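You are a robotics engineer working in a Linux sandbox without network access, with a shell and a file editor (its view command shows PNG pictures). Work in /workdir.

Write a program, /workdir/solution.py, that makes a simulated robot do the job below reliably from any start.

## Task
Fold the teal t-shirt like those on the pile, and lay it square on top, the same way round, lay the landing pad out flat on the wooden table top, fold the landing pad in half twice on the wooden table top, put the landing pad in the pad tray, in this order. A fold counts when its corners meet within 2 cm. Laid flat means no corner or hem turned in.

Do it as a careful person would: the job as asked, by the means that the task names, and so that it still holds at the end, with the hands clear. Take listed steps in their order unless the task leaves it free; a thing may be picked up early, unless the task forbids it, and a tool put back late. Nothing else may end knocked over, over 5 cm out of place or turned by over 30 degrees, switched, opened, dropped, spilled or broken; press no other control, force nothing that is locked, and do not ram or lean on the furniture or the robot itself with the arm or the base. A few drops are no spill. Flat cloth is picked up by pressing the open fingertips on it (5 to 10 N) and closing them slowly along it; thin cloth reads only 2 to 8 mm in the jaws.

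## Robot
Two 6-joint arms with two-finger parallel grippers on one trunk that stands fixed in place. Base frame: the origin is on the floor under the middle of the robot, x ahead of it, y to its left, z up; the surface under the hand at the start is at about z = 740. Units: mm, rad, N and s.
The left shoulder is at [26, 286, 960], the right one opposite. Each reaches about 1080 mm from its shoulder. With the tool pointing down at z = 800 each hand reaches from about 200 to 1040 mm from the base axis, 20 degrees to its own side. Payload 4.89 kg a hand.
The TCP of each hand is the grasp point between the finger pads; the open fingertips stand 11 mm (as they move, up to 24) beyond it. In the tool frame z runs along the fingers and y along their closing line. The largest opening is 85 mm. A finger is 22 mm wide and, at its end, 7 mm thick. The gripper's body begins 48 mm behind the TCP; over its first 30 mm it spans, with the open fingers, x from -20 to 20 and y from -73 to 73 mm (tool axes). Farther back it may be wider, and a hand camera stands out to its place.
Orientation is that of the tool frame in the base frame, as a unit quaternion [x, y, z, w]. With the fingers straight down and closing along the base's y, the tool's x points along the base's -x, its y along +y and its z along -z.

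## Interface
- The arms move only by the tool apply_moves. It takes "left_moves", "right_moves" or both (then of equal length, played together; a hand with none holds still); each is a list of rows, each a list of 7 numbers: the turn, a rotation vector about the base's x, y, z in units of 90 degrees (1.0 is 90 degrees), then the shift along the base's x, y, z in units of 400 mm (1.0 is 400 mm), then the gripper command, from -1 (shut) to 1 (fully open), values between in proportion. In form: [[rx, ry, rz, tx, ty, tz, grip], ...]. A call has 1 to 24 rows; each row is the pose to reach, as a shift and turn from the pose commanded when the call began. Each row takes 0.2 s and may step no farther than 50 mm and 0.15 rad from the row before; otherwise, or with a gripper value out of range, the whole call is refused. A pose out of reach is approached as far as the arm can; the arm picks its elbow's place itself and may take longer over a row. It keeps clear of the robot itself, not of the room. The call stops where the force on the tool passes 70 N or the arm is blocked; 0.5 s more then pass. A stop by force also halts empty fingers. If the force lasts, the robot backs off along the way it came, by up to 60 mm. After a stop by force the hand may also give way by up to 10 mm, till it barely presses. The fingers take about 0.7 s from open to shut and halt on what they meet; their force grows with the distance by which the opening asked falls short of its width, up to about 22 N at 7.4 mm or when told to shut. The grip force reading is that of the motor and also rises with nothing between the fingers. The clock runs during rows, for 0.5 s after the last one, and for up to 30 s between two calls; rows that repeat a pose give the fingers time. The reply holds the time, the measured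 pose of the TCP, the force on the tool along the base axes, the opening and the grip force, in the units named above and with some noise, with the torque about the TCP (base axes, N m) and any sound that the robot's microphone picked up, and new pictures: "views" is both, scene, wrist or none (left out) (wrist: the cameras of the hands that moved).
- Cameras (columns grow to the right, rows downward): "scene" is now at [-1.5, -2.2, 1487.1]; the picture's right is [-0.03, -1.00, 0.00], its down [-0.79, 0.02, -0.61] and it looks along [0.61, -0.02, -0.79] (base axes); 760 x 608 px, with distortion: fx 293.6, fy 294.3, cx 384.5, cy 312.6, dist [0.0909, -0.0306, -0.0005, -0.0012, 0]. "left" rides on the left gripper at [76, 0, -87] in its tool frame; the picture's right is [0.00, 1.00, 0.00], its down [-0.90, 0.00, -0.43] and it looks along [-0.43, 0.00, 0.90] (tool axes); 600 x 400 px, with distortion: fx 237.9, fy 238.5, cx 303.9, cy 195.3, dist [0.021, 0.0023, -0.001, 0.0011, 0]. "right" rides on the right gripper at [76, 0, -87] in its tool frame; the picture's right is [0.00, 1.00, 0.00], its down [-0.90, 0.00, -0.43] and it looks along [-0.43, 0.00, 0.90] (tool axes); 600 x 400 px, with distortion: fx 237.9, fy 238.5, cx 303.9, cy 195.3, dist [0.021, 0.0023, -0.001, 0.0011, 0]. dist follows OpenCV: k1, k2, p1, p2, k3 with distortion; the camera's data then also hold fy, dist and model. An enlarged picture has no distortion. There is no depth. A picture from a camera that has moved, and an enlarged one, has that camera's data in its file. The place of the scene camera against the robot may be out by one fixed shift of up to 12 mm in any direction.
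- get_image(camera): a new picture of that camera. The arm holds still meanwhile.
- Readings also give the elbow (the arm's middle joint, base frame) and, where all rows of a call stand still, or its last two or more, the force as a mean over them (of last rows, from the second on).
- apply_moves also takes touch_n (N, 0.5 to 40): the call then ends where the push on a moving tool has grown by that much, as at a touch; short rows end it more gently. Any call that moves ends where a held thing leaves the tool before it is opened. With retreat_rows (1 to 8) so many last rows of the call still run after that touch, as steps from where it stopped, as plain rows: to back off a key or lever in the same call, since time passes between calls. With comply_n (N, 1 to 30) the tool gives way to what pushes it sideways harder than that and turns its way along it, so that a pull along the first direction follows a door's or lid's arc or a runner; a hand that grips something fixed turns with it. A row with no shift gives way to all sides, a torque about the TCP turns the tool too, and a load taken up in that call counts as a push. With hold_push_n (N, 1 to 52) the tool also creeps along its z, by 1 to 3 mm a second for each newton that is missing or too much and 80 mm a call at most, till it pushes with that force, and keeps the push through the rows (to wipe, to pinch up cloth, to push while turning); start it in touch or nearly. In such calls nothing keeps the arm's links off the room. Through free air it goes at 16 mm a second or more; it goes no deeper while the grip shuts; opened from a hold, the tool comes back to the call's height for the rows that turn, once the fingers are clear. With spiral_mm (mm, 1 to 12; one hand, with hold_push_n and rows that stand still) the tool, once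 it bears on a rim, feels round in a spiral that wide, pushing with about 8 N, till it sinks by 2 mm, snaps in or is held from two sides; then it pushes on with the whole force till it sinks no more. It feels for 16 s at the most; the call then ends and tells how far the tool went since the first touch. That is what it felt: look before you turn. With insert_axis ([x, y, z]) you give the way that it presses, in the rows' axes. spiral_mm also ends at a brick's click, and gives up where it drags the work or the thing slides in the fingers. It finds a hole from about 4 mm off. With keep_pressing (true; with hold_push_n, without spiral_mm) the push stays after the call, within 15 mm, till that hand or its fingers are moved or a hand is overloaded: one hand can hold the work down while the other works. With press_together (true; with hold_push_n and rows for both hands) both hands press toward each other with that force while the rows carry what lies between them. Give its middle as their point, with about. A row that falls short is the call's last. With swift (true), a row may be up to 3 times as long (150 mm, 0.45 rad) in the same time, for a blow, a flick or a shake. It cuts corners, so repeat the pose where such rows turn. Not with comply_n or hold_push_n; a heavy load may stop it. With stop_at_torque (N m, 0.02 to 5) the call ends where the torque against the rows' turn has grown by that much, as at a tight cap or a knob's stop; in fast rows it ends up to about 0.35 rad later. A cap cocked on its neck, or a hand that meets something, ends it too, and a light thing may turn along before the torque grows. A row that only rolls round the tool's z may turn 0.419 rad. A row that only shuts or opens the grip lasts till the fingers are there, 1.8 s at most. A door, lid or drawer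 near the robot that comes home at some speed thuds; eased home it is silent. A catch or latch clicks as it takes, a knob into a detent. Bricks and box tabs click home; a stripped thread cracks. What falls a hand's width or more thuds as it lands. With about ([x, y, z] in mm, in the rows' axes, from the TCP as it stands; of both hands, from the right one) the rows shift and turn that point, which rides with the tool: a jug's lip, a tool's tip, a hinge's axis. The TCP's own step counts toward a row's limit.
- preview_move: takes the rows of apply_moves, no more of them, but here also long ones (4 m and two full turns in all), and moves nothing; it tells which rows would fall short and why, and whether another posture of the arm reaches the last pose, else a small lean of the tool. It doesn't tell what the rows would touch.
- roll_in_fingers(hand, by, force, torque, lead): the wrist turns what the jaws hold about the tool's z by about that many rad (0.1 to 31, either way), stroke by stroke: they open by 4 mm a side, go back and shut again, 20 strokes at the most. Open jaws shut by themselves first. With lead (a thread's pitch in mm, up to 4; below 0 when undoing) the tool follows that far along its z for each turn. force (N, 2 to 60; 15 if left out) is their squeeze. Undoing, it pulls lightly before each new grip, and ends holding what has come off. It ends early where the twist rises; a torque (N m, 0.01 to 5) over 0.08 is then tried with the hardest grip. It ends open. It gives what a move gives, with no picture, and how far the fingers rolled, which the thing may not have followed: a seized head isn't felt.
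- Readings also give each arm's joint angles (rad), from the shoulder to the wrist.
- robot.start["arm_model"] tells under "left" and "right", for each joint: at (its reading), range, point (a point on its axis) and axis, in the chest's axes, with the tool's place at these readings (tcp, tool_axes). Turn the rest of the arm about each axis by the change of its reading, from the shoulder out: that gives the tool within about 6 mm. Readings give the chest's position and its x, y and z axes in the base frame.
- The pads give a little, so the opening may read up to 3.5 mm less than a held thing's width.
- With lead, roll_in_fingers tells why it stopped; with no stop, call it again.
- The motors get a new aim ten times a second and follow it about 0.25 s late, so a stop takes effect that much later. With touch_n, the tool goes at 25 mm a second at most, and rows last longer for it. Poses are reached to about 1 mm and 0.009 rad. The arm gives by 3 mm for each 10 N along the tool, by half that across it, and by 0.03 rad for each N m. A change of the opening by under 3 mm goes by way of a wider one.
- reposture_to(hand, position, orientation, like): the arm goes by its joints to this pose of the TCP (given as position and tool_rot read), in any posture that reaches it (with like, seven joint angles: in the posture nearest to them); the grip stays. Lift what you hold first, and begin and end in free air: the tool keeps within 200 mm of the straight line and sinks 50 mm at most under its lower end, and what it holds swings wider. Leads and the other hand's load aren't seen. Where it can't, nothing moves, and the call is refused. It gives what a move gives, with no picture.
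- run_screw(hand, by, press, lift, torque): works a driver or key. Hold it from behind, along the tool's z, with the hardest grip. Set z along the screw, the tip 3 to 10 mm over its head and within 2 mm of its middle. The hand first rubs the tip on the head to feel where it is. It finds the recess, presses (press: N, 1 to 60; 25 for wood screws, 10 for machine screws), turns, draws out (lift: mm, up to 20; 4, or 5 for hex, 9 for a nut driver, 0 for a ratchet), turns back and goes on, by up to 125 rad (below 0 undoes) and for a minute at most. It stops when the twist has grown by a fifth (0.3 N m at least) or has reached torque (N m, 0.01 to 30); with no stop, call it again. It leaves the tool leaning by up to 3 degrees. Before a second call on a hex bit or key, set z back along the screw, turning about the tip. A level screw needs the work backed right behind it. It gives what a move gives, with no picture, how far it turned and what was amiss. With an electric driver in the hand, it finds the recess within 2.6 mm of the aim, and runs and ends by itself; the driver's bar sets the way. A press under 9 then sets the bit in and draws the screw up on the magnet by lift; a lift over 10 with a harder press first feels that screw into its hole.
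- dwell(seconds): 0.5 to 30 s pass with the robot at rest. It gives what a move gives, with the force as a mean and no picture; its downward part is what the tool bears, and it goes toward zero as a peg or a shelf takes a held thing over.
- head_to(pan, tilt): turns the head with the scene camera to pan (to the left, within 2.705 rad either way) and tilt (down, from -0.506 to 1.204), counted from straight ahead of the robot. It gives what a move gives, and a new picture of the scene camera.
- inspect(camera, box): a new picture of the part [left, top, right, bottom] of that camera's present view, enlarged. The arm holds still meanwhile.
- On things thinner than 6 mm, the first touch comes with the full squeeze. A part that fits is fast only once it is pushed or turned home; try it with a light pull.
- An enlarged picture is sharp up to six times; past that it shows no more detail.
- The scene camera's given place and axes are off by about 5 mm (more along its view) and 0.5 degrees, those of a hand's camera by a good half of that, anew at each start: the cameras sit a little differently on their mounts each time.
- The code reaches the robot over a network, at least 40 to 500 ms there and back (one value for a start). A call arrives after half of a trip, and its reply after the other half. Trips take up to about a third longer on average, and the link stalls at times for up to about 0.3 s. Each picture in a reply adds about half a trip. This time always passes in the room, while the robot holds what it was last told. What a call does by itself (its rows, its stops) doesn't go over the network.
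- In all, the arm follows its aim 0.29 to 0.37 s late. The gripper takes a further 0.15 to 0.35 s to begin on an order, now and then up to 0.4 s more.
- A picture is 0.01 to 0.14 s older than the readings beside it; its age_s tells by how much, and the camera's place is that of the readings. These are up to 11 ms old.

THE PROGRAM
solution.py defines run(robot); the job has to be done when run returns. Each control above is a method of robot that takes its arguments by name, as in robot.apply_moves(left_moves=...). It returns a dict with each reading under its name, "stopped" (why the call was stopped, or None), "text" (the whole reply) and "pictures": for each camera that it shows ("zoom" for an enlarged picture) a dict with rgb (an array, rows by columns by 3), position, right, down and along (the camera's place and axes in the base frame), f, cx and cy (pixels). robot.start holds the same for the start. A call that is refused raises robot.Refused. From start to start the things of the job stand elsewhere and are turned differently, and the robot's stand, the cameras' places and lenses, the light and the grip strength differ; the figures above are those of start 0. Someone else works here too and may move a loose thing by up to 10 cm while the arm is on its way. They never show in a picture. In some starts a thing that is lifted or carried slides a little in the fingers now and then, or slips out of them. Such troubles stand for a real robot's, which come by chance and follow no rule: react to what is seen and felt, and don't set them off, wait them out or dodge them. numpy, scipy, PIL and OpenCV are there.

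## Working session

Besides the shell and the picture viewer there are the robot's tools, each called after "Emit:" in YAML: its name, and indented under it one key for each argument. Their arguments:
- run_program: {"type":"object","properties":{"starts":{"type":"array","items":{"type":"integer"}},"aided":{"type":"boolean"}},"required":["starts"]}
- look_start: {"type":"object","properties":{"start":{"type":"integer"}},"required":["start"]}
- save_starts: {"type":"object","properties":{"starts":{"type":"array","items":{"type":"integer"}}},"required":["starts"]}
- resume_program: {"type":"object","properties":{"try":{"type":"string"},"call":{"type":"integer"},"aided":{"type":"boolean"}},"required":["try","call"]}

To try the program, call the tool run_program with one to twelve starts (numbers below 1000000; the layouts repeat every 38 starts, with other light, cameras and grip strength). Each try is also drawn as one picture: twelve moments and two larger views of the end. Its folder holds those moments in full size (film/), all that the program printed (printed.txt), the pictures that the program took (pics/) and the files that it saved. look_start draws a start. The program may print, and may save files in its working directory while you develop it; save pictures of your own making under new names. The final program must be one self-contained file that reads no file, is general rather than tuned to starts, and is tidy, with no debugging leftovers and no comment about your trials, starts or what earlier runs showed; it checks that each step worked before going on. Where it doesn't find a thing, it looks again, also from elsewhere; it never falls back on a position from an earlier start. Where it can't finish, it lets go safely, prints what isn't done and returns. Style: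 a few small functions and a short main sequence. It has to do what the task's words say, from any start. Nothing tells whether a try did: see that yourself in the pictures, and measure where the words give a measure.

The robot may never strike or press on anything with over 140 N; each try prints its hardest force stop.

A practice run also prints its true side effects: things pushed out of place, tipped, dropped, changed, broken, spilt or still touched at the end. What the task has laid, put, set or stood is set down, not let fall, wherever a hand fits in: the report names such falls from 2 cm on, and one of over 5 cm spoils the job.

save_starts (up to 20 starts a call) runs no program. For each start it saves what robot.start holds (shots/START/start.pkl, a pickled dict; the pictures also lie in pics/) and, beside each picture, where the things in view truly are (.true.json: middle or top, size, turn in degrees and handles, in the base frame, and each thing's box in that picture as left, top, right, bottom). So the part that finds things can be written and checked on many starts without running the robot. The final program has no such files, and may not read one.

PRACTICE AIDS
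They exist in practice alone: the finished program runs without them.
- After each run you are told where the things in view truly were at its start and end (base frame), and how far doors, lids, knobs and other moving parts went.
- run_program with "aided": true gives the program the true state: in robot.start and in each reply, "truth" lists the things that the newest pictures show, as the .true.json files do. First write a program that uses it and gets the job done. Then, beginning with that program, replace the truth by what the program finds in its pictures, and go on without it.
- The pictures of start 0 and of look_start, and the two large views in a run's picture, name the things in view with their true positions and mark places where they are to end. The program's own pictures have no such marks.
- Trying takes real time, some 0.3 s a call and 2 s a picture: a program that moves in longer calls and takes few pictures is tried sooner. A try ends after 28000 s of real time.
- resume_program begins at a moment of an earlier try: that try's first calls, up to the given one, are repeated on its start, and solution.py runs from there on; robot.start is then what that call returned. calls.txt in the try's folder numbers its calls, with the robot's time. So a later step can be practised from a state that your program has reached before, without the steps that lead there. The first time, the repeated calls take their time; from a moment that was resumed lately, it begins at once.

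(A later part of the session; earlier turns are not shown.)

```bash
cd /workdir; ls; wc src/* dev/spy.py; cat src/00_head* src/10_arms* src/20_eye*
```

```text
__pycache__
dev
my
old
pics
runs
shots
solution.py
src
start0
tools
  109   477  3679 src/00_head.py
  177  1126  8002 src/10_arms.py
  157   927  7976 src/20_eye.py
  146  1082  8086 src/30_cloth.py
   74   392  3567 src/40_shirt.py
  140   948  7201 src/50_flat.py
   96   594  4855 src/60_fold.py
   30   144  1270 src/70_job.py
  104   648  5364 dev/spy.py
 1033  6338 50000 total
"""Folds the t-shirt onto the pile; lays the landing pad out, folds it twice and puts it in its tray.

Every fold is made alike: two hands pinch the cloth on the fold line, lift it till it hangs, and lay it down again.
"""
import itertools

import cv2
import numpy as np
from scipy import ndimage
from scipy.optimize import least_squares
from scipy.spatial.transform import Rotation as Rot

HANDS = ("left", "right")
SIDE = {"left": 1, "right": -1}
SHOULDER = {hand: np.array([60.0, 420.0 * side, 960.0]) for hand, side in SIDE.items()}
UP = np.array([0.0, 0.0, 1.0])
QUARTER = np.pi / 2
TABLE = 740.0               # height of the table top
TIP = 24.0                  # shut fingertips beyond the TCP
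REACH = 803.0               # usable stretch from shoulder to wrist
PAD_SIDE = 380.0
BARE_CORNER = 108.0         # from a corner of the pad to its print
PILE_TOP = 42.0
TRAY_RIM = 35.0
TRAY_FLOOR = 4.0
MEET = 20.0                 # corners this close count as meeting


class Failed(Exception):
    """A step did not work out."""


def require(condition, otherwise):
    if not condition:
        raise Failed(otherwise)


# ---------------------------------------------------------------- geometry

def unit(angle):
    return np.array([np.cos(angle), np.sin(angle)])


def heading(v):
    return float(np.arctan2(v[1], v[0]))


def wrap(angle, period=2 * np.pi):
    return (angle + period / 2) % period - period / 2


def area(outline):
    return cv2.contourArea(np.float32(outline))


def hull(outline):
    return cv2.convexHull(np.float32(outline))[:, 0]


def depth(outline, point):
    """How far the point lies inside the outline."""
    return cv2.pointPolygonTest(np.float32(outline), (float(point[0]), float(point[1])), True)


def evenly(outline, step=3.0):
    ring = np.vstack([outline, outline[:1]])
    way = np.r_[0, np.cumsum(np.linalg.norm(np.diff(ring, axis=0), axis=1))]
    return np.stack([np.interp(np.arange(0, way[-1] + 1e-6, step), way, axis) for axis in ring.T], 1)


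class Frame:
    """A rectangle on the table: u runs along its angle, v to the left of that."""

    def __init__(self, centre, angle, size=(0, 0)):
        self.centre, self.angle, self.size = np.array(centre, float), angle, np.array(size, float)
        self.axes = np.array([unit(angle), unit(angle + QUARTER)])

    @classmethod
    def fitted(cls, outline, near):
        """The rectangle that follows an outline's sides, with u the direction closest to `near`."""
        chords = (outline - np.roll(outline, 12, 0)) @ [1, 1j]
        axes = cls((0, 0), near + wrap(np.angle((chords ** 4).sum()) / 4 - near, QUARTER))
        low, high = np.percentile(axes.local(outline), [5, 95], axis=0)
        return cls(axes.at(*(low + high) / 2), axes.angle, high - low)

    def at(self, u, v=0.0):
        return self.centre + (u, v) @ self.axes

    def local(self, points):
        return (points - self.centre) @ self.axes.T

    def turned(self, quarters):
        return Frame(self.centre, self.angle + quarters * QUARTER, np.roll(self.size, quarters))

    def lengthwise(self):
        """The same rectangle with u along its long side, away from the robot."""
        return self.turned(-1 if self.angle > 0 else 1) if self.size[1] > 1.4 * self.size[0] else self

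    def edges(self, outline, u):
        """The v of the outline's left and right edge at u."""
        local = self.local(outline)
        off = np.abs(local[:, 0] - u)
        across = local[off < off.min() + 5, 1]
        return np.array([across.max(), across.min()])

    def rim(self):
        return evenly(self.centre + np.array([(1, 1), (-1, 1), (-1, -1), (1, -1)]) * self.size / 2 @ self.axes, 24)


# ---------------------------------------------------------------- arms

def pose(xy, height, yaw=0.0, lean=(0, 0), opening=0.0):
    """Fingertips at xy and height over the table; the wrist leans toward `lean` (rad)."""
    return np.array([xy[0], xy[1], height, yaw, lean[0], lean[1], opening], float)


def moved(p, by=(0, 0, 0), opening=None):
    return np.r_[p[:3] + by, p[3:6], p[6] if opening is None else opening]


def shortfall(opening):
    """How far open fingertips stay short of shut ones."""
    return 13 * (opening / 85) ** 2.3


def rotation(p):
    return Rot.from_rotvec([-p[5], p[4], 0]) * Rot.from_quat([-np.sin(p[3] / 2), np.cos(p[3] / 2), 0, 0])


def tcp(p):
    return p[:3] + TABLE * UP - rotation(p).apply(TIP * UP)


def arm_shape(hand, p):
    """The arm's stretch, its pan angle and balls (x, y, z, radius) that cover its links."""
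    tx, ty, tz = rotation(p).as_matrix().T
    base = SHOULDER[hand]
    tip = p[:3] + TABLE * UP
    wrist = tip - 266 * tz
    span = max(np.hypot(*(wrist - base)[:2]), 135)
    pan = heading(wrist - base) + SIDE[hand] * np.arcsin(134 / span)
    out, left = np.r_[unit(pan), 0], np.r_[unit(pan + np.pi / 2), 0]
    inward = -SIDE[hand] * left
    link = np.cross(tz, left)
    link /= np.linalg.norm(link)
    knuckle = wrist - 100 * link
    far, high = (knuckle - base) @ out, (knuckle - base)[2]
    stretch = np.hypot(far, high)
    rise = np.arctan2(high, far) + np.arccos(np.clip((stretch ** 2 + 425 ** 2 - 392 ** 2) / (850 * stretch), -1, 1))
    elbow = base + 425 * (np.cos(rise) * out + np.sin(rise) * UP)
    rods = [(base - 120 * UP, base, 70, 3), (base, base + 150 * inward, 90, 3),
            (base + 138 * inward, elbow + 138 * inward, 64, 9), (elbow, elbow + 150 * inward, 98, 3),
            (elbow, knuckle - 127 * inward, 44, 9), (knuckle - 145 * inward, knuckle, 44, 4),
            (knuckle - 20 * link, wrist, 44, 4), (wrist - 20 * tz, tip - 110 * tz, 44, 5),
            (tip - 90 * tz - 42 * ty, tip - 90 * tz + 42 * ty, 26, 3),
            (tip - 115 * tz + 50 * tx, tip - 115 * tz + 80 * tx, 25, 2), (tip - 50 * tz, tip - 12 * tz, 18, 2)]
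    balls = [np.c_[np.linspace(a, b, n), np.full(n, r)] for a, b, r, n in rods]
    return stretch, pan, np.vstack(balls)


def reaching(hand, p):
    """The pose, leaned toward the shoulder as far as it takes to reach it."""
    home = SHOULDER[hand][:2] - p[:2]
    p = p.copy()
    for _ in range(40):
        if arm_shape(hand, p)[0] <= REACH:
            break
        p[4:6] += 0.03 * home / np.linalg.norm(home)
    return p


def arm_gap(step):
    a, b = (arm_shape(h, step[h])[2] for h in HANDS)
    return (np.linalg.norm(a[:, None, :3] - b[None, :, :3], axis=2) - a[:, None, 3] - b[None, :, 3]).min()


def eased(step, gap=15):
    """The step, with the wrists leaned so that the arms reach it and keep apart."""
    for lean in np.arange(0, 0.5, 0.04):
        poses = {h: reaching(h, p + pose((0, 0), 0, 0, (0, SIDE[h] * lean))) for h, p in step.items()}
        if len(poses) < 2 or arm_gap(poses) > gap:
            break
    return poses


def straight(start, end, pace):
    """The rows from one step to another."""
    change = {h: end[h] - start[h] for h in start}
    n = int(max(max(np.linalg.norm(d[:3]) / pace, np.linalg.norm(d[3:6]) / 0.11) for d in change.values())) + 1
    return [{h: start[h] + change[h] * (i + 1) / n for h in start} for i in range(n)]


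def feasible(step):
    """Whether the two arms can take these poses with little leaning, and with none where the jaws are open to pinch."""
    for hand, p in step.items():
        spare = 0 if p[6] else 70 + 0.2 * p[2]
        stretch, pan, balls = arm_shape(hand, p)
        cramped = np.linalg.norm(p[:2] - SHOULDER[hand][:2]) < 308 or stretch < 180 + 45 * np.linalg.norm(p[4:6])
        low = (balls[3:-7] @ (0, 0, 1, -1)).min() < TABLE + 30
        if cramped or low or stretch > REACH + spare or abs(p[3] - pan) > 3:
            return False
    return arm_gap({h: reaching(h, p) for h, p in step.items()}) > 15


def parked(hand, aside=0):
    return pose((560 - aside, 580 + aside if hand == "left" else -680 - aside / 2), 300)


class Arms:
    """Moves the hands through poses, each step given as {hand: pose}."""

    def __init__(self, robot):
        self.robot, self.state, self.laden = robot, robot.start, {}
        self.grip = {h: self.opening(h) if self.opening(h) > 18 else 0.0 for h in HANDS}

    def opening(self, hand):
        return self.state[hand + "_opening"]

    def at(self, hand):
        rot = Rot.from_quat(self.state[hand + "_tool_rot"])
        back = -rot.apply(UP)
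        lean = back[:2] / np.sinc(np.arccos(min(back[2], 1.0)) / np.pi)
        ahead = (Rot.from_rotvec([lean[1], -lean[0], 0]) * rot).apply([-1, 0, 0])
        tip = np.array(self.state[hand + "_position"]) - TIP * back
        pan = -SIDE[hand] * self.state[hand + "_joint angles"][0]
        return pose(tip, tip[2] - TABLE, pan + wrap(heading(ahead) - pan), lean, self.grip[hand])

    def play(self, rows, **options):
        moves = {}
        for h in rows[0]:
            now = self.at(h)
            moves[h + "_moves"] = [np.r_[(rotation(r[h]) * rotation(now).inv()).as_rotvec() / (np.pi / 2),
                                         (tcp(r[h]) - tcp(now)) / 400,
                                         np.clip(r[h][6] / 42.5 - 1, -1, 1)].tolist() for r in rows]
        self.state = self.robot.apply_moves(**moves, **options)
        self.grip.update({h: p[6] for h, p in rows[-1].items()})

    def go(self, *steps, pace=42):
        """Runs through the steps at `pace` mm a row, and goes on if cloth slips from a hand."""
        rows = [{h: self.at(h) for h in steps[0]}]
        for step in steps:
            way = straight(rows[-1], eased(step), pace)
            if len(step) == 2 and min(map(arm_gap, way)) < 10:
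                way = straight(rows[-1], eased(min(way, key=arm_gap), 30), pace)
                way += straight(way[-1], eased(step), pace)
            rows += way
        del rows[0]
        while rows:
            self.play(rows[:24])
            misses = [max(np.linalg.norm((self.at(h) - p)[:6] * np.repeat([1, 150], 3)) for h, p in row.items())
                      for row in rows[:24]]
            if "left the tool" in (self.state["stopped"] or ""):
                return self.go(*rows[np.argmin(misses):], pace=pace + 1)
            require(not self.state["stopped"] and misses[-1] < 16, "an arm was held up")
            rows = rows[24:]

    def park(self, aside=0):
        """Takes the hands out of the head camera's view."""
        self.put_down()
        risen = {h: pose(p, max(p[2], 150), p[3]) for h, p in zip(HANDS, map(self.at, HANDS))}
        if any(np.linalg.norm((risen[h] - parked(h, aside))[:3]) > 10 for h in HANDS):
            self.go(risen, {h: parked(h, aside) for h in HANDS})

    def holding(self, hands):
        return all(self.opening(h) > 0.8 for h in hands)

    def tension(self):
        """The pull of what is stretched between the hands."""
        pull = np.subtract(self.state["right_wrist_force"], self.state["left_wrist_force"])
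        return pull[:2] @ unit(heading(self.at("left") - self.at("right"))) / 2

    def let_go(self, opening, hands=HANDS):
        opened = {h: moved(self.at(h), opening=opening) for h in self.laden if h in hands}
        self.laden = {h: self.at(h) for h in self.laden if h not in hands}
        self.play([opened])
        self.go({h: moved(p, -rotation(p).apply(40 * UP)) for h, p in opened.items()}, pace=15)

    def put_down(self):
        """Takes whatever the hands hold back to where it lay, lowers it till they touch, and lets go."""
        if self.laden:
            self.go({h: np.r_[p[:2], self.at(h)[2], p[3:6], 0] for h, p in self.laden.items()})
            now = {h: self.at(h) for h in self.laden}
            self.play(straight(now, {h: moved(p, min(15 - p[2], 0) * UP) for h, p in now.items()}, 20), touch_n=4)
            self.let_go(50)


# ---------------------------------------------------------------- pictures

# log(red / green) and log(blue / green), counted from those of the wood
TINTS = {"wood": (0, 0), "face": (0.43, -0.49), "back": (0.43, -0.17), "grey": (-0.22, 0.35),
         "teal": (-0.8, 0.42), "blue": (-0.69, 0.9), "joint": (-0.58, 0.57)}
COLOURS = {"t-shirt": ["teal"], "pad": ["face", "back"], "tray": ["blue"]}


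def project(cam, points):
    seen = (np.asarray(points, float) - cam["position"]) @ np.c_[cam["right"], cam["down"], cam["along"]]
    flat = seen[..., :2] / np.maximum(seen[..., 2:], 1)
    k1, k2 = cam.get("dist", (0, 0))[:2]
    r2 = np.minimum((flat ** 2).sum(-1, keepdims=True), 2)
    return flat * (1 + k1 * r2 + k2 * r2 ** 2) * cam["f"] + (cam["cx"], cam["cy"])


def raised(xy, height):
    xy = np.atleast_2d(xy)
    return np.c_[xy, np.full(len(xy), TABLE + height)]


def corrected(cam, error):
    turn = Rot.from_rotvec(error[3:])
    return {**cam, "position": cam["position"] + error[:3], **{k: turn.apply(cam[k]) for k in ("right", "down", "along")}}


def morph(mask, how, size):
    return cv2.morphologyEx(np.uint8(mask), how, cv2.getStructuringElement(cv2.MORPH_ELLIPSE, (size | 1, size | 1)))


class View:
    """An undistorted picture with its pixels sorted by colour."""

    def __init__(self, cam):
        self.cam = cam
        self.logs = np.log(cv2.GaussianBlur(np.float32(cam["rgb"]), (0, 0), 1) + 4)
        tint = self.logs[..., ::2] - self.logs[..., 1:2]
        wood = np.abs(tint - (0.24, -0.39)).max(-1) < 0.16
        tint -= np.median(tint[wood], 0) if wood.any() else (0.24, -0.39)
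        self.light = self.logs[..., 1] - np.median(self.logs[wood | ~wood.any(), 1])
        self.kind = np.argmin([np.linalg.norm(tint - t, axis=-1) for t in TINTS.values()], 0)
        self.kind[self.mask("wood") & (self.light < -0.9)] = list(TINTS).index("grey")

    def mask(self, *tints):
        return np.isin(self.kind, [list(TINTS).index(t) for t in tints])

    def shows(self, tints, places, height=0):
        """Which of these places on the table show one of the tints."""
        pixels = project(self.cam, raised(places, height))
        return ndimage.map_coordinates(np.uint8(self.mask(*tints)), pixels.T[::-1], order=0) > 0

    def on_plane(self, pixels, height):
        c = self.cam
        flat = (np.atleast_2d(pixels) - (c["cx"], c["cy"])) / c["f"]
        rays = flat @ [c["right"], c["down"]] + c["along"]
        return c["position"][:2] + rays[:, :2] * (TABLE + height - c["position"][2]) / np.minimum(rays[:, 2:], -0.05)

    def traced(self, mask, height, least):
        """The outlines in mm of a mask's patches of at least that area, the largest first."""
        found = sorted(cv2.findContours(mask, cv2.RETR_EXTERNAL, cv2.CHAIN_APPROX_NONE)[0], key=cv2.contourArea)
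        outlines = [self.on_plane(c[:, 0], height) for c in found[::-1]]
        return [evenly(o) for o in outlines if area(o) > least and np.linalg.norm(o.mean(0)) < 1400]

    def outlines(self, tints, height, least=12000):
        """The outlines of the patches of these tints with their white print."""
        mask = morph(self.mask(*tints), cv2.MORPH_OPEN, 3)
        white = self.mask("grey") & (self.light > 0) & morph(mask, cv2.MORPH_DILATE, int(self.cam["f"] / 22))
        if "face" in tints:
            mask = morph(mask | morph(white, cv2.MORPH_OPEN, 3), cv2.MORPH_CLOSE, 7)
        return self.traced(mask, height, least)

    def layers(self, height):
        """The outlines of the stretches of the pad's face that no edge crosses."""
        light = self.logs[..., :2].mean(-1)
        edges = ndimage.gaussian_gradient_magnitude(light - ndimage.gaussian_filter(light, 4), 1) > 6 / self.cam["f"]
        return self.traced(morph(self.mask("face") & ~edges, cv2.MORPH_OPEN, 7), height, 300)


class Eye:
    """Finds things on the table in enlarged pictures."""

    def __init__(self, robot, arms):
        self.robot, self.arms, self.error, self.pan = robot, arms, np.zeros(6), None

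    def turn(self, pan):
        if pan != self.pan:
            self.pan, self.scene = pan, self.robot.head_to(pan=pan - 0.1, tilt=0.92)["pictures"]["scene"]

    def look(self, places=None, height=0):
        size = np.array(self.scene["rgb"].shape[1::-1])
        box = np.r_[0, 0, size]
        if places is not None:
            pixels = project(self.scene, raised(places, height))
            low = np.clip(pixels.min(0) - 25, 0, size - 60)
            box = np.r_[low, np.clip(pixels.max(0) + 25, low + 60, size)]
        zoom = self.robot.inspect(camera="scene", box=box.astype(int).tolist())["pictures"]["zoom"]
        return View(corrected(zoom, self.error))

    def from_hand(self, hand, box=(0, 0, 600, 400)):
        return View(self.robot.inspect(camera=hand, box=list(box))["pictures"]["zoom"])

    def find(self, thing, height, near=None):
        """The outline of a thing: the patch of its colour that is nearest to a place, or else the largest."""
        for aside, pan in ((0, 0), (200, 0), (200, 0.45), (200, -0.45)):
            self.arms.park(aside)
            self.turn(pan)
            patches = self.look().outlines(COLOURS[thing], height)
            patches = [o for o in patches if near is None or depth(o, near) > -90]
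            if not patches:
                continue
            rough = patches[0] if near is None else max(patches, key=lambda o: depth(o, near))
            self.view = self.look(rough, height)
            patches = [o for o in self.view.outlines(COLOURS[thing], height) if depth(hull(o), rough.mean(0)) > 0]
            if patches:
                return patches[0]
        raise Failed(f"the {thing} is nowhere to be seen")

    def confirm(self, outline, height):
        """Makes sure that no bare table shows where a thing was seen."""
        inward = outline.mean(0) - outline
        inside = outline + 10 * inward / np.linalg.norm(inward, axis=1, keepdims=True)
        inside = [p for p in inside if depth(outline, p) > 5]
        require(self.look(outline, height).shows(["wood"], inside, height).mean() < 0.11, "something has been moved")

    def fingertip(self, p):
        """The camera, the end of the dark fingers at pose p, and the pixel where it shows."""
        view = self.look(Frame(p[:2], 0, (120, 120)).rim(), p[2])
        end = p[:3] + TABLE * UP + rotation(p).apply([11, 0, -7])
        at, back = project(view.cam, [end, end - rotation(p).apply(UP)])
        steps = np.array([at - back, (at - back)[::-1] * (-1, 1)])
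        light = view.logs.max(-1)
        pixels = np.stack(np.indices(light.shape)[::-1], -1)
        ahead, aside = np.moveaxis((pixels - at) @ np.linalg.inv(steps), -1, 0)
        near = (np.abs(aside) < 45) & (np.abs(ahead + 10) < 45)
        dark = (light < np.percentile(light[near], 3) + 0.4) & ~view.mask("teal", "blue")
        dark = near & (morph(dark, cv2.MORPH_OPEN, 7) > 0)
        if not dark.any():
            return None
        last = np.percentile(ahead[dark], 99.5)
        middle = np.percentile(aside[dark & (ahead > last - 10)], [3, 97]).mean()
        return view.cam, end, at + (last, middle) @ steps

    def calibrate(self):
        """Finds how the head camera sits on its mount, from where it sees the fingertips."""
        self.turn(0)
        sights = []
        for spots in (((720, 200), (720, -400)), ((470, 130), (520, -330)), ((480, -80), (740, -240))):
            self.arms.go({h: pose(xy, 90, heading(xy), 0.45 * unit(heading(xy))) for h, xy in zip(HANDS, spots)})
            sights += filter(None, (self.fingertip(self.arms.at(h)) for h in HANDS))
        scale = np.repeat([8, 0.008], 3)

        def misfit(e):
            return np.concatenate([e] + [(project(corrected(c, e * scale), p) - seen) * 1000 / c["f"] for c, p, seen in sights])
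        rough = least_squares(misfit, np.zeros(6), loss="soft_l1").x
        self.error += least_squares(misfit, rough, loss="cauchy", f_scale=2).x * scale
```

```bash
cd /workdir; cat src/30_cloth* src/60_fold*
```

```text
# ---------------------------------------------------------------- handling cloth

# Ways to lay hanging cloth down: (u, height, lean along u) of the hands, in the frame that the cloth is to fill
SIDES_UNDER = [(120, 345, 0), (-75, 151, 0), (70, 14, 0.6)]
HEM_UNDER = [(150, 228, 0), (120, 200, 0), (-95, 25, -0.6)]
SPREAD = [(-220, 460, 0), (-215, 350, 0), (119, 45, 0), (159, 12, 0)]
DOUBLED = [(150, 210, 0), (85, 160, 0), (10, 85, -0.3), (-75, 11, -0.6)]
# Ways to draw a pack into its place: (u, v, height) of the hand, counted from where it belongs
ONTO_PILE = [(-110, 0, PILE_TOP + 58), (-22, 0, PILE_TOP + 52), (2, 0, PILE_TOP + 20)]
INTO_TRAY = [(-169, -33, TRAY_RIM + 23), (-67, -13, TRAY_RIM + 3), (0, 0, 12)]
# Turns of the two hands that make their jaws close along u, or across it
ALONG, ACROSS = (-QUARTER, QUARTER), (0, 0)


def abreast(frame, half, u, height, lean=0.0, turns=ALONG, opening=0.0):
    """Both hands side by side in a frame; they lean apart if they are close."""
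    tilt = np.interp(half, (90, 130), (0.2, 0)) * abs(np.sin(turns[0]))
    return {h: pose(frame.at(u, side * half), height, frame.angle + turn, (lean, side * tilt) @ frame.axes, opening)
            for (h, side), turn in zip(SIDE.items(), turns)}


def between(left, right):
    """The frame and the half distance of two hands at these places."""
    return Frame((left + right) / 2, wrap(heading(left - right) - QUARTER)), np.linalg.norm(left - right) / 2


def halving(frame):
    """Both hands at the line that halves a rectangle."""
    return [abreast(frame.lengthwise(), frame.size.min() / 2 - 20, 0, 0, opening=48)]


class Bench:
    """The robot at its table."""

    def __init__(self, robot):
        self.arms = Arms(robot)
        self.eye = Eye(robot, self.arms)
        self.table, self.seen, self.seen_at, self.pinched = None, {}, {}, []

    def find(self, thing, height, near=None):
        self.seen[thing], self.seen_at[thing] = self.eye.find(thing, height, near), height
        return self.seen[thing]

    def room(self, thing, wish, steps):
        """The frame nearest to the wish that is free for a thing and lets the arms run steps(frame)."""
        others = [hull(o) for name, o in self.seen.items() if name != thing]
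        shifts = itertools.product(range(-300, 301, 30), range(-510, 511, 30), range(-300, 301, 75))
        for margin, (x, y, turn) in itertools.product((25, 0), sorted(shifts, key=np.linalg.norm)):
            frame = Frame(wish.centre + (x, y), wish.angle + turn / 500, wish.size)
            if (all(depth(self.table, p) > margin and all(depth(o, p) < -10 - margin for o in others) for p in frame.rim())
                    and all(map(feasible, steps(frame)))):
                return frame
        raise Failed(f"there is no room for the {thing}")

    def approach(self, thing, grips):
        """Brings the hands over their places, and makes sure that the thing is still there."""
        self.arms.go(*({h: moved(p, z * UP) for h, p in grips.items()} for z in (130, 65)))
        self.eye.confirm(self.seen[thing], self.seen_at[thing])

    def pinch(self, grips, toward=None, push=7.5):
        """Presses the open fingers on the cloth and shuts them; a finger on the side `toward` stays in its place."""
        arms = self.arms
        self.pinched = [p[:2] for p in grips.values()]
        arms.go({h: moved(p, rotation(p).apply(shortfall(p[6]) * UP)) for h, p in grips.items()}, pace=25)
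        now = arms.laden = {h: arms.at(h) for h in grips}
        shut = {h: moved(p, opening=0) for h, p in now.items()}
        parts = (0, 0, 1, 1)
        if toward is not None:
            parts = (0, 0, 0.33, 0.67, 1, 1, 1)
            for h, p in now.items():
                jaws = unit(p[3] + QUARTER)
                shut[h][:2] += np.sign((toward - p[:2]) @ jaws) * (p[6] / 2 - 1.5) * jaws
        arms.play([{h: p + part * (shut[h] - p) for h, p in now.items()} for part in parts], hold_push_n=push)
        arms.play([{h: moved(arms.at(h), 1.5 * UP) for h in grips}] * 3)
        require(arms.holding(grips), "a pinch missed the cloth")

    def unpinch(self, opening, height):
        """Sets the fingertips on the table and opens them along it, which takes the pleat out."""
        now = {h: self.arms.at(h) for h in self.arms.laden}
        self.arms.go(*({h: moved(p, (height - shortfall(o) - p[2]) * UP, o) for h, p in now.items()}
                       for o in (0, 0, opening / 2, opening, opening + 10)), pace=8)
        self.arms.let_go(opening + 10)

    def wipe(self, thing, start, end, push=6):
        """Presses shut fingers on the cloth and slides it along the table."""
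        self.approach(thing, start)
        self.arms.go(start, pace=25)
        start, end = eased(start), eased(end)
        self.arms.play([{h: p + (end[h] - p) * part for h, p in start.items()}
                        for part in np.r_[0, 0, np.linspace(0, 1, 14)]], hold_push_n=push)
        self.arms.go({h: moved(self.arms.at(h), 50 * UP) for h in end})

    def take(self, thing, left, right, height=2, turns=ALONG, slack=15):
        """Pinches cloth at two places, raises it a little and draws it taut."""
        frame, half = between(left, right)
        inward = 22 if turns == ACROSS else 0
        grips = abreast(frame, half, 0, height, turns=turns, opening=48)
        self.approach(thing, grips)
        self.pinch(grips, frame.centre if inward else None)
        for half in half - inward + np.arange(0, slack + 1, 3 if slack < 20 else 6):
            self.arms.go(*[abreast(frame, half, 0, 60, turns=turns)] * 4)
            require(self.arms.holding(HANDS), "the cloth slipped out")
            if self.arms.tension() > 2:
                break

    def lay(self, thing, wish, way, next_steps=halving):
        """Lifts what both hands hold till it hangs, and lays it down near the wish, in reach for the next steps."""
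        here, half = between(*(self.arms.at(h)[:2] for h in HANDS))
        half -= max(self.arms.tension() - 4, 0) / 1.5
        turns = [self.arms.at(h)[3] - here.angle for h in HANDS]

        def steps(frame):
            return [abreast(frame, half, *point, turns) for point in way]
        frame = self.room(thing, wish, lambda f: steps(f) + next_steps(f))
        first, *rest = steps(frame)
        halfway = Frame((3 * here.centre + frame.at(way[0][0])) / 4, (3 * here.angle + frame.angle) / 4)
        self.arms.laden = abreast(frame, half, 0, 0, turns=turns)
        self.arms.go(abreast(halfway, half, 0, way[0][1], turns=turns), *[first] * 5, pace=28)
        require(self.arms.holding(HANDS), "the cloth slipped out")
        self.arms.go(*rest, pace=18 if way[0][1] < 300 else 22)
        self.pinched = [p[:2] for p in rest[-1].values()]
        return frame

    def smooth_out(self, ahead):
        """Undoes the pleats of two pinches: the fingers open on the table while the hands move apart."""
        frame, half = between(*(self.arms.at(h)[:2] for h in HANDS))
        self.arms.go(abreast(frame, half, 0, 2, turns=ACROSS), pace=10)
        self.arms.play([eased(abreast(frame, half + 27 * part, ahead * u, 2 - 4 * part ** 2, turns=ACROSS, opening=54 * part))
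                        for part, u in zip((0, 0, 0.2, 0.4, 0.6, 0.8, 1, 1, 1, 1), (0,) * 7 + (7, 14, 21))], hold_push_n=5)
        self.arms.let_go(54)

    def tow(self, hand, pack, goal, onto, way):
        """Draws the folded cloth that a hand holds from the frame `pack` up into the frame `goal`."""
        held = self.arms.at(hand)

        def at(frame, u, v, height):
            return {hand: pose(frame.at(*pack.local(held[:2]) + (u, v)), height, held[3] + frame.angle - pack.angle)}
        u, v, height = way[0]
        run_up = np.clip(goal.local(pack.centre)[0] + 60, -300, u - 30)
        self.arms.go(at(pack, 3, 0, held[2] + 45), at(goal, run_up, v * run_up / u, height), pace=18)
        require(self.arms.holding([hand]), "the cloth slipped out")
        self.eye.confirm(self.seen[onto], 20)
        self.arms.go(*(at(goal, *point) for point in way), pace=16)
        self.arms.let_go(30)


# ---------------------------------------------------------------- folding the landing pad

def swing(frame, half, turn):
    """The left hand on its way round the middle of the first fold."""
    height = np.interp(turn, (0, 0.35, 2.6, np.pi), (11, 45, 45, 24))
    lean = np.interp(turn, (0, 0.5), (0.6, -0.5))
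    spoke = Frame(frame.at(-75 - 15 * np.sin(turn)), frame.angle + QUARTER - turn)
    return {"left": pose(spoke.at(np.sqrt(half ** 2 - height ** 2)), height, spoke.angle, lean * spoke.axes[1]),
            "right": parked("right")}


def fold_once(bench):
    """Lifts the pad by its middle and lays it down doubled; the left hand keeps hold of its end of the fold."""
    outline = bench.find("pad", 2)
    flat = Frame.fitted(outline, 0)
    left, right = flat.edges(outline, 0)
    bench.take("pad", flat.at(-5, left - 17), flat.at(1, right + 17), turns=(QUARTER, QUARTER))
    laid = bench.lay("pad", Frame((560, 0), -0.5, (PAD_SIDE / 2, PAD_SIDE)), DOUBLED,
                     lambda frame: [swing(frame, 175, turn) for turn in (1, 2, 3)])
    require(bench.arms.holding(HANDS), "the cloth slipped out")
    bench.arms.let_go(26, ["right"])
    bench.arms.go({"right": moved(bench.arms.at("right"), 100 * UP)}, {"right": parked("right")})
    return laid


def fold_again(bench, laid):
    """Leads the held end of the fold round to the other end, which rolls one half over onto the other.

    Returns the frame at the corners of the resting half, with u toward the new fold.
    """
    half = laid.local(bench.arms.at("left")[:2])[1]
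    doubled = bench.eye.look(laid.rim()).outlines(COLOURS["pad"], 3)
    require(doubled, "the pad is not where it was laid")
    bench.arms.go(*(swing(laid, half, turn) for turn in np.linspace(0, np.pi, 19)[1:]), pace=20)
    bench.arms.go(swing(laid, half - 12, np.pi), pace=15)
    bench.arms.let_go(26)
    pack = Frame.fitted(bench.find("pad", 10), laid.angle)
    require(np.abs(pack.size - PAD_SIDE / 2).max() < 28, "the folds came out askew")
    return Frame(farthest(doubled[0], laid.angle - QUARTER / 2), laid.angle + QUARTER)


def even_corners(bench, stack):
    """Rolls the second fold's loop on under the shut fingers till the top layer no longer overhangs the corners."""
    def free_ends():
        outline = bench.find("pad", 3)
        return [stack.local(farthest(outline, stack.angle + side * 1.5 * QUARTER))[0] for side in (-1, 1)]
    top, at_rest = free_ends()
    dragged = 0
    for height in (13, 12, 10, 9):
        if dragged - top < 7:
            break
        start = pose(stack.at(150 + dragged, 22), height, stack.angle - QUARTER)
        stroke = np.r_[(min(dragged - top + 1, 20), 3) @ stack.axes, 0]
        bench.approach("pad", {"left": start})
        bench.arms.go(*({"left": moved(start, part * stroke)} for part in (0, 0, 0.5, 1, 1, 1)),
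                      {"left": moved(start, stroke + 50 * UP)}, pace=12)
        top, dragged = np.subtract(free_ends(), (0, at_rest))
    require(dragged - top < MEET, "the corners do not meet")


def fold_pad(bench, first):
    if not next(first, False):
        attempt(3, shake_out, bench)
    attempt(4, lay_flat, bench)
    stack = fold_again(bench, attempt(3, fold_once, bench))
    even_corners(bench, stack)
    return stack.angle


def put_in_tray(bench, angle):
    """Scoops the second fold up beside the closed corner and draws the pad over the tray's rim."""
    outline = bench.find("pad", 10)
    pack = Frame.fitted(outline, angle)
    tray = Frame.fitted(bench.find("tray", TRAY_RIM - 15), 0.45)
    hold = Frame(pack.at(pack.turned(-1).edges(outline, -55)[0] - 34, 55), pack.angle)
    grip = {"left": pose(hold.at(26), 8, hold.angle - QUARTER, opening=56)}
    bench.approach("pad", grip)
    bench.pinch(grip, hold.centre)
    bench.tow("left", hold, Frame(tray.at(82, 45), tray.angle + 0.1), "tray", INTO_TRAY)
    require((np.abs(tray.local(bench.find("pad", 14))) < tray.size / 2 + 5).all(), "the pad is not inside the tray")
    return tray


def corner_spread(bench, angle):
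    """How far apart the corners are that lie at this angle from the pad's middle, as the hand's camera sees them."""
    stack = Frame(farthest(bench.find("pad", TRAY_FLOOR + 3), angle), angle)
    bench.arms.go(*({"left": pose(stack.at(-35), height, wrap(angle - np.pi), opening=60)} for height in (140, 80)))
    view = bench.eye.from_hand("left", (200, 70, 410, 228))
    bench.arms.park()
    layers, whole = view.layers(TRAY_FLOOR + 5), view.outlines(COLOURS["pad"], TRAY_FLOOR + 2, 500)
    require(layers and whole, "the pad's corners are not where they were")
    tips = [tip for tip, inward, _ in corners(evenly(whole[0], 0.6)) if inward @ unit(angle) < -0.6 and stack.local(tip)[0] > -30]
    tips.append(farthest(layers[0], angle))
    return max(np.linalg.norm(a - b) for a in tips for b in tips)
```

```bash
cd /workdir; cat src/40_shirt.py src/50_flat.py src/70_job.py
```

```text
# ---------------------------------------------------------------- the t-shirt

def survey(bench):
    bench.eye.calibrate()
    bench.arms.park()
    wood = bench.eye.look().outlines(["wood"], 0)
    require(wood, "the table is nowhere to be seen")
    bench.table = hull(np.vstack(wood))
    bench.find("tray", TRAY_RIM - 10)
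    bench.find("pad", 2)
    bench.find("t-shirt", 3)
    return find_pile(bench, PILE_TOP - 8)


def find_pile(bench, height):
    """The frame of what tops the pile, as the right hand's camera sees it from above."""
    def seen_from(place):
        bench.arms.go({"right": pose(place + (25, 0), 290, 0, (0.1, 0), 85)})
        patches = bench.eye.from_hand("right").outlines(COLOURS["t-shirt"], height)
        return [o for o in patches if "t-shirt" not in bench.seen or depth(bench.seen["t-shirt"], o.mean(0)) < -40]
    for place in np.array([(520, -650), (600, -400), (650, -100)]):
        for rough in seen_from(place):
            for outline in seen_from(rough.mean(0)):
                if depth(outline, rough.mean(0)) > 0:
                    bench.seen["pile"] = outline
                    return Frame.fitted(outline, 0)
    raise Failed("the pile is nowhere to be seen")


def fold_sides(bench, pile):
    """Lifts the shirt by its left fold line and lays it down with both sides underneath."""
    outline = bench.find("t-shirt", 3)
    shirt = Frame.fitted(outline, pile.angle)
    require(shirt.size.min() > 1.7 * pile.size[0], "the shirt does not lie spread out")
    hem = -shirt.size[0] / 2
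    line = shirt.edges(outline, hem + 100).mean() + 0.45 * pile.size[1]
    shoulder, hem = shirt.turned(-1).edges(outline, -line)
    bench.take("t-shirt", shirt.at(hem + 16, line), shirt.at(shoulder - 18, line), 4, (-QUARTER, -QUARTER))
    wish = Frame(shirt.at(30, -40), 0.87, (pile.size[1], shoulder - hem))
    laid = bench.lay("t-shirt", wish, SIDES_UNDER)
    bench.arms.let_go(26)
    strip = Frame.fitted(bench.find("t-shirt", 10, laid.centre), laid.angle - QUARTER)
    require(abs(strip.size[1] - pile.size[1]) < 45 and strip.size[0] > 1.7 * pile.size[0], "the shirt's sides are not folded")
    return strip


def fold_across(bench, strip, pile):
    """Lifts the strip by its middle and lays it beside the pile, the hem under the neck."""
    outline = bench.find("t-shirt", 10, strip.centre)
    strip = Frame.fitted(outline, strip.angle)
    require(strip.size[0] > 1.7 * pile.size[0], "the shirt does not lie at full length")
    left, right = strip.edges(outline, 0)
    bench.take("t-shirt", strip.at(0, left - 20), strip.at(0, right + 20), 8, slack=0)
    laid = bench.lay("t-shirt", Frame(pile.at(0, 340), pile.angle, pile.size), HEM_UNDER)
    bench.arms.let_go(26)
    pack = Frame.fitted(bench.find("t-shirt", 16, laid.centre), laid.angle)
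    require(np.abs(pack.size - pile.size).max() < 45, "the shirt is not folded across")
    return pack


def stack(bench, pack):
    outline = bench.find("t-shirt", 16, pack.centre)
    pack = Frame.fitted(outline, pack.angle)
    pile = find_pile(bench, PILE_TOP - 8)
    grip = {"right": pose(pack.at(0, pack.edges(outline, 0)[1] + 9), 7.5, pack.angle, -0.3 * pack.axes[1], 64)}
    bench.approach("t-shirt", grip)
    bench.pinch(grip, pack.centre)
    bench.tow("right", pack.turned(-1), pile.turned(-1), "pile", ONTO_PILE)
    del bench.seen["t-shirt"]
    bench.arms.park()
    top = find_pile(bench, PILE_TOP + 16)
    require(np.linalg.norm(top.centre - pile.centre) < 30 and (top.size < pile.size + 45).all(), "the shirt is not square on the pile")


# ---------------------------------------------------------------- laying the landing pad out

def corners(outline):
    """The outline's pointed corners: their tips, their inward directions and how far they are from square."""
    before, after = (np.roll(outline, k, 0) - outline for k in (10, -10))
    sense = np.sign(cv2.contourArea(np.float32(outline), True))
    angles = np.angle((before @ [1, 1j]) / (after @ [1, 1j])) * sense % (2 * np.pi)
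    tips = np.flatnonzero((angles == ndimage.minimum_filter1d(angles, 21, mode="wrap")) & (angles < 2.4))
    return [(outline[i], unit(heading(before[i] + after[i])), abs(angles[i] - QUARTER)) for i in tips]


def farthest(outline, angle):
    return outline[np.argmax(outline @ unit(angle))]


def white_print(bench, outline):
    """The places on the pad that show its print."""
    places = outline.mean(0) + np.mgrid[-300:301:6, -300:301:6].reshape(2, -1).T
    return np.reshape([p for p in places[bench.eye.view.shows(["grey"], places, 4)] if depth(outline, p) > 3], (-1, 2))


def own_corners(bench, outline):
    """The outline's corners, each with a doubt that it is one of the pad's own, which are square and far from the print."""
    white = white_print(bench, outline)
    return [(tip, inward, 40 * odd + BARE_CORNER - np.linalg.norm(white - tip, axis=1).min(initial=BARE_CORNER))
            for tip, inward, odd in corners(outline) if depth(hull(outline), tip) < 5]


def in_the_clear(bench, place):
    return depth(bench.table, place) > 25 and depth(bench.seen["tray"], place) < -50


def open_space(bench):
    return bench.room("pad", Frame((560, -30), 0, (PAD_SIDE + 20, PAD_SIDE + 20)), lambda frame: [])


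def draw_in(bench, outline):
    """Slides the pad by its leading part toward the open table, holding the tray down if the two touch."""
    way = heading(open_space(bench).centre - outline.mean(0))
    place = farthest(outline, way)
    place = place + 50 * unit(heading(outline.mean(0) - place))
    tray, holding = bench.seen["tray"], {}
    if max(depth(tray, p) for p in outline) > -25:
        holding = {"left": pose(tray.mean(0) + 70 * unit(heading(outline.mean(0) - tray.mean(0))), TRAY_FLOOR + 2)}
    hand = "left" if place[1] > 0 and not holding else "right"
    bench.wipe("pad", {**holding, hand: pose(place, 3)}, {**holding, hand: pose(place + 130 * unit(way), 3)}, 10)


def draw_out(bench, outline):
    """Opens a gathered pad by sliding its near corners apart, and then the ends of a diagonal."""
    line, half = between(*(farthest(outline, a) - 20 * unit(a) for a in (1.5 * QUARTER, 2.5 * QUARTER)))

    def apart(frame):
        return [abreast(frame, PAD_SIDE / 2 - 12, 0, 3, turns=ACROSS)]
    goal = bench.room("pad", Frame(line.at(10, -120), line.angle, (40, PAD_SIDE)), apart)
    bench.wipe("pad", abreast(line, half, 0, 3, turns=ACROSS), *apart(goal), 5)
    outline = bench.find("pad", 2)
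    near, far = (farthest(outline, a) - inset * unit(a) for a, inset in ((1.5 * QUARTER, 20), (-0.27 * QUARTER, 38)))
    bench.wipe("pad", *({"left": pose(near, 3), "right": pose(p, 5)} for p in (far, near + 470 * unit(heading(far - near)))), 5)


def corner_grips(bench, outline):
    """Places to pinch at the two corners that most likely end one edge."""
    choices, rumpled = [], area(outline) < 0.95 * PAD_SIDE ** 2
    for left, right in itertools.permutations(own_corners(bench, outline), 2):
        edge, half = between(left[0], right[0])
        grips = [left[0] + 22 * left[1] - 17 * edge.axes[1], right[0] + 22 * right[1] + 17 * edge.axes[1]]
        line, apart = between(*grips)
        body = edge.local(outline)[:, 0]
        if (90 < half < 210 and abs(edge.angle) < (1.9 if rumpled and body.mean() < 0 else 0.85)
                and all(feasible(abreast(line, apart - w, 0, 0, turns=ACROSS, opening=48)) for w in (0, 20))):
            pleats = sum(np.linalg.norm(p - q) < 70 for p in grips for q in bench.pinched)
            cramped = sum(not in_the_clear(bench, p) for p in grips)
            awkward = 50 * cramped + 10 * (pleats + abs(edge.angle) + 2 * (body.mean() > 0))
            choices.append((left[2] + right[2] + awkward + min(body.max(), -body.min()) - half, grips))
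    return min(choices, key=lambda choice: choice[0])[1] if choices else []


def draw_corners(bench, angle, ahead):
    """Slides the pad on by the tips of its leading corners, which pulls out what pleats are left behind them."""
    outline = bench.find("pad", 2)
    diagonals = [angle + SIDE[h] * (2 - ahead) * QUARTER / 2 for h in HANDS]
    edge, half = between(*(farthest(outline, a) - 17 * unit(a) for a in diagonals))
    steps = abreast(edge, half, 0, 3, turns=ACROSS), abreast(edge, min(half + 15, PAD_SIDE / 2 - 12), 30 * ahead, 3, turns=ACROSS)
    if half > 0.36 * PAD_SIDE and all(map(feasible, steps)):
        bench.wipe("pad", *steps, 4)


def hang_out(bench):
    """Lifts the pad by two corners and lays it down face up."""
    outline = bench.find("pad", 2)
    grips = corner_grips(bench, outline)
    if not (grips and all(in_the_clear(bench, p) for p in grips)):
        draw_in(bench, outline)
        raise Failed("the pad's corners were not free")
    line, half = between(*grips)
    face_up = len(white_print(bench, outline)) > 80
    ahead = 1 if (line.local(outline.mean(0))[0] < 0) == face_up else -1
    bench.take("pad", *grips, turns=ACROSS, slack=0.7 * PAD_SIDE - half)
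    wish = Frame((560, -30), 1.3 * round(line.angle / QUARTER) * (ahead > 0), (PAD_SIDE + 20, PAD_SIDE + 20))
    laid = bench.lay("pad", wish, np.multiply(SPREAD, (ahead, 1, 1)))
    bench.smooth_out(ahead)
    return laid.angle, ahead


def spread_out(bench):
    outline = bench.find("pad", 2)
    if area(outline) < 0.45 * PAD_SIDE ** 2:
        draw_out(bench, outline)
    draw_corners(bench, *attempt(4, hang_out, bench))


def lay_flat(bench):
    """Spreads the pad out till it fills its square."""
    bench.find("tray", TRAY_RIM - 10)
    for allowed in (13, 14, 17, 20, 20):
        attempt(2, spread_out, bench)
        outline = bench.find("pad", 2)
        flat = Frame.fitted(outline, 0)
        rim = Frame(flat.centre, flat.angle, (PAD_SIDE, PAD_SIDE)).rim()
        if min(depth(outline, p) for p in rim) > -allowed and area(outline) > PAD_SIDE * (PAD_SIDE - allowed):
            return
    raise Failed("the pad does not lie flat")


def shake_out(bench):
    """Lifts the pad by the top layer of one of its own corners, far from the print, till all folds fall open."""
    outline = bench.find("pad", 4)
    free = [corner for corner in own_corners(bench, outline) if in_the_clear(bench, corner[0] + 42 * corner[1])]
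    require(free, "the pad's corners are not free")
    tip, inward, _ = min(free, key=lambda corner: corner[2])
    grip = {"left": pose(tip + 42 * inward, 4, wrap(heading(inward), np.pi), opening=46)}
    bench.approach("pad", grip)
    bench.pinch(grip)
    space = open_space(bench)
    bench.arms.go({"left": moved(grip["left"], 250 * UP, 0)}, {"left": pose(space.at(-120, 170), 580, -0.8)}, pace=30)
    bench.arms.go({"left": pose(space.at(-130, 150), 470, -0.8)}, {"left": pose(space.at(160, -160), 20, -0.8)}, pace=22)
    bench.unpinch(46, 3)


# ---------------------------------------------------------------- the job

def attempt(tries, step, bench, *known):
    """Repeats a step till it works; after a failure the hands first set down what they hold."""
    for left in reversed(range(tries)):
        try:
            return step(bench, *known)
        except (Failed, bench.arms.robot.Refused) as why:
            print(f"{step.__name__}: {why}")
            bench.arms.put_down()
            require(left, why)


def run(robot):
    bench = Bench(robot)
    to_do = ["fold the t-shirt", "lay it on the pile", "lay out and fold the landing pad", "put it in the tray"]
    try:
        pile = attempt(2, survey, bench)
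        strip = attempt(3, fold_sides, bench, pile)
        shirt = attempt(3, fold_across, bench, strip, pile)
        to_do.pop(0)
        attempt(3, stack, bench, shirt)
        to_do.pop(0)
        pad = attempt(4, fold_pad, bench, iter([True]))
        to_do.pop(0)
        tray = attempt(3, put_in_tray, bench, pad)
        require(attempt(2, corner_spread, bench, tray.angle + 2.5 * QUARTER) < MEET, "the corners do not meet in the tray")
        print("The job is done.")
    except (Failed, robot.Refused) as why:
        print(f"Gave up, as {why}. Not done: {', '.join(to_do)}.")
```

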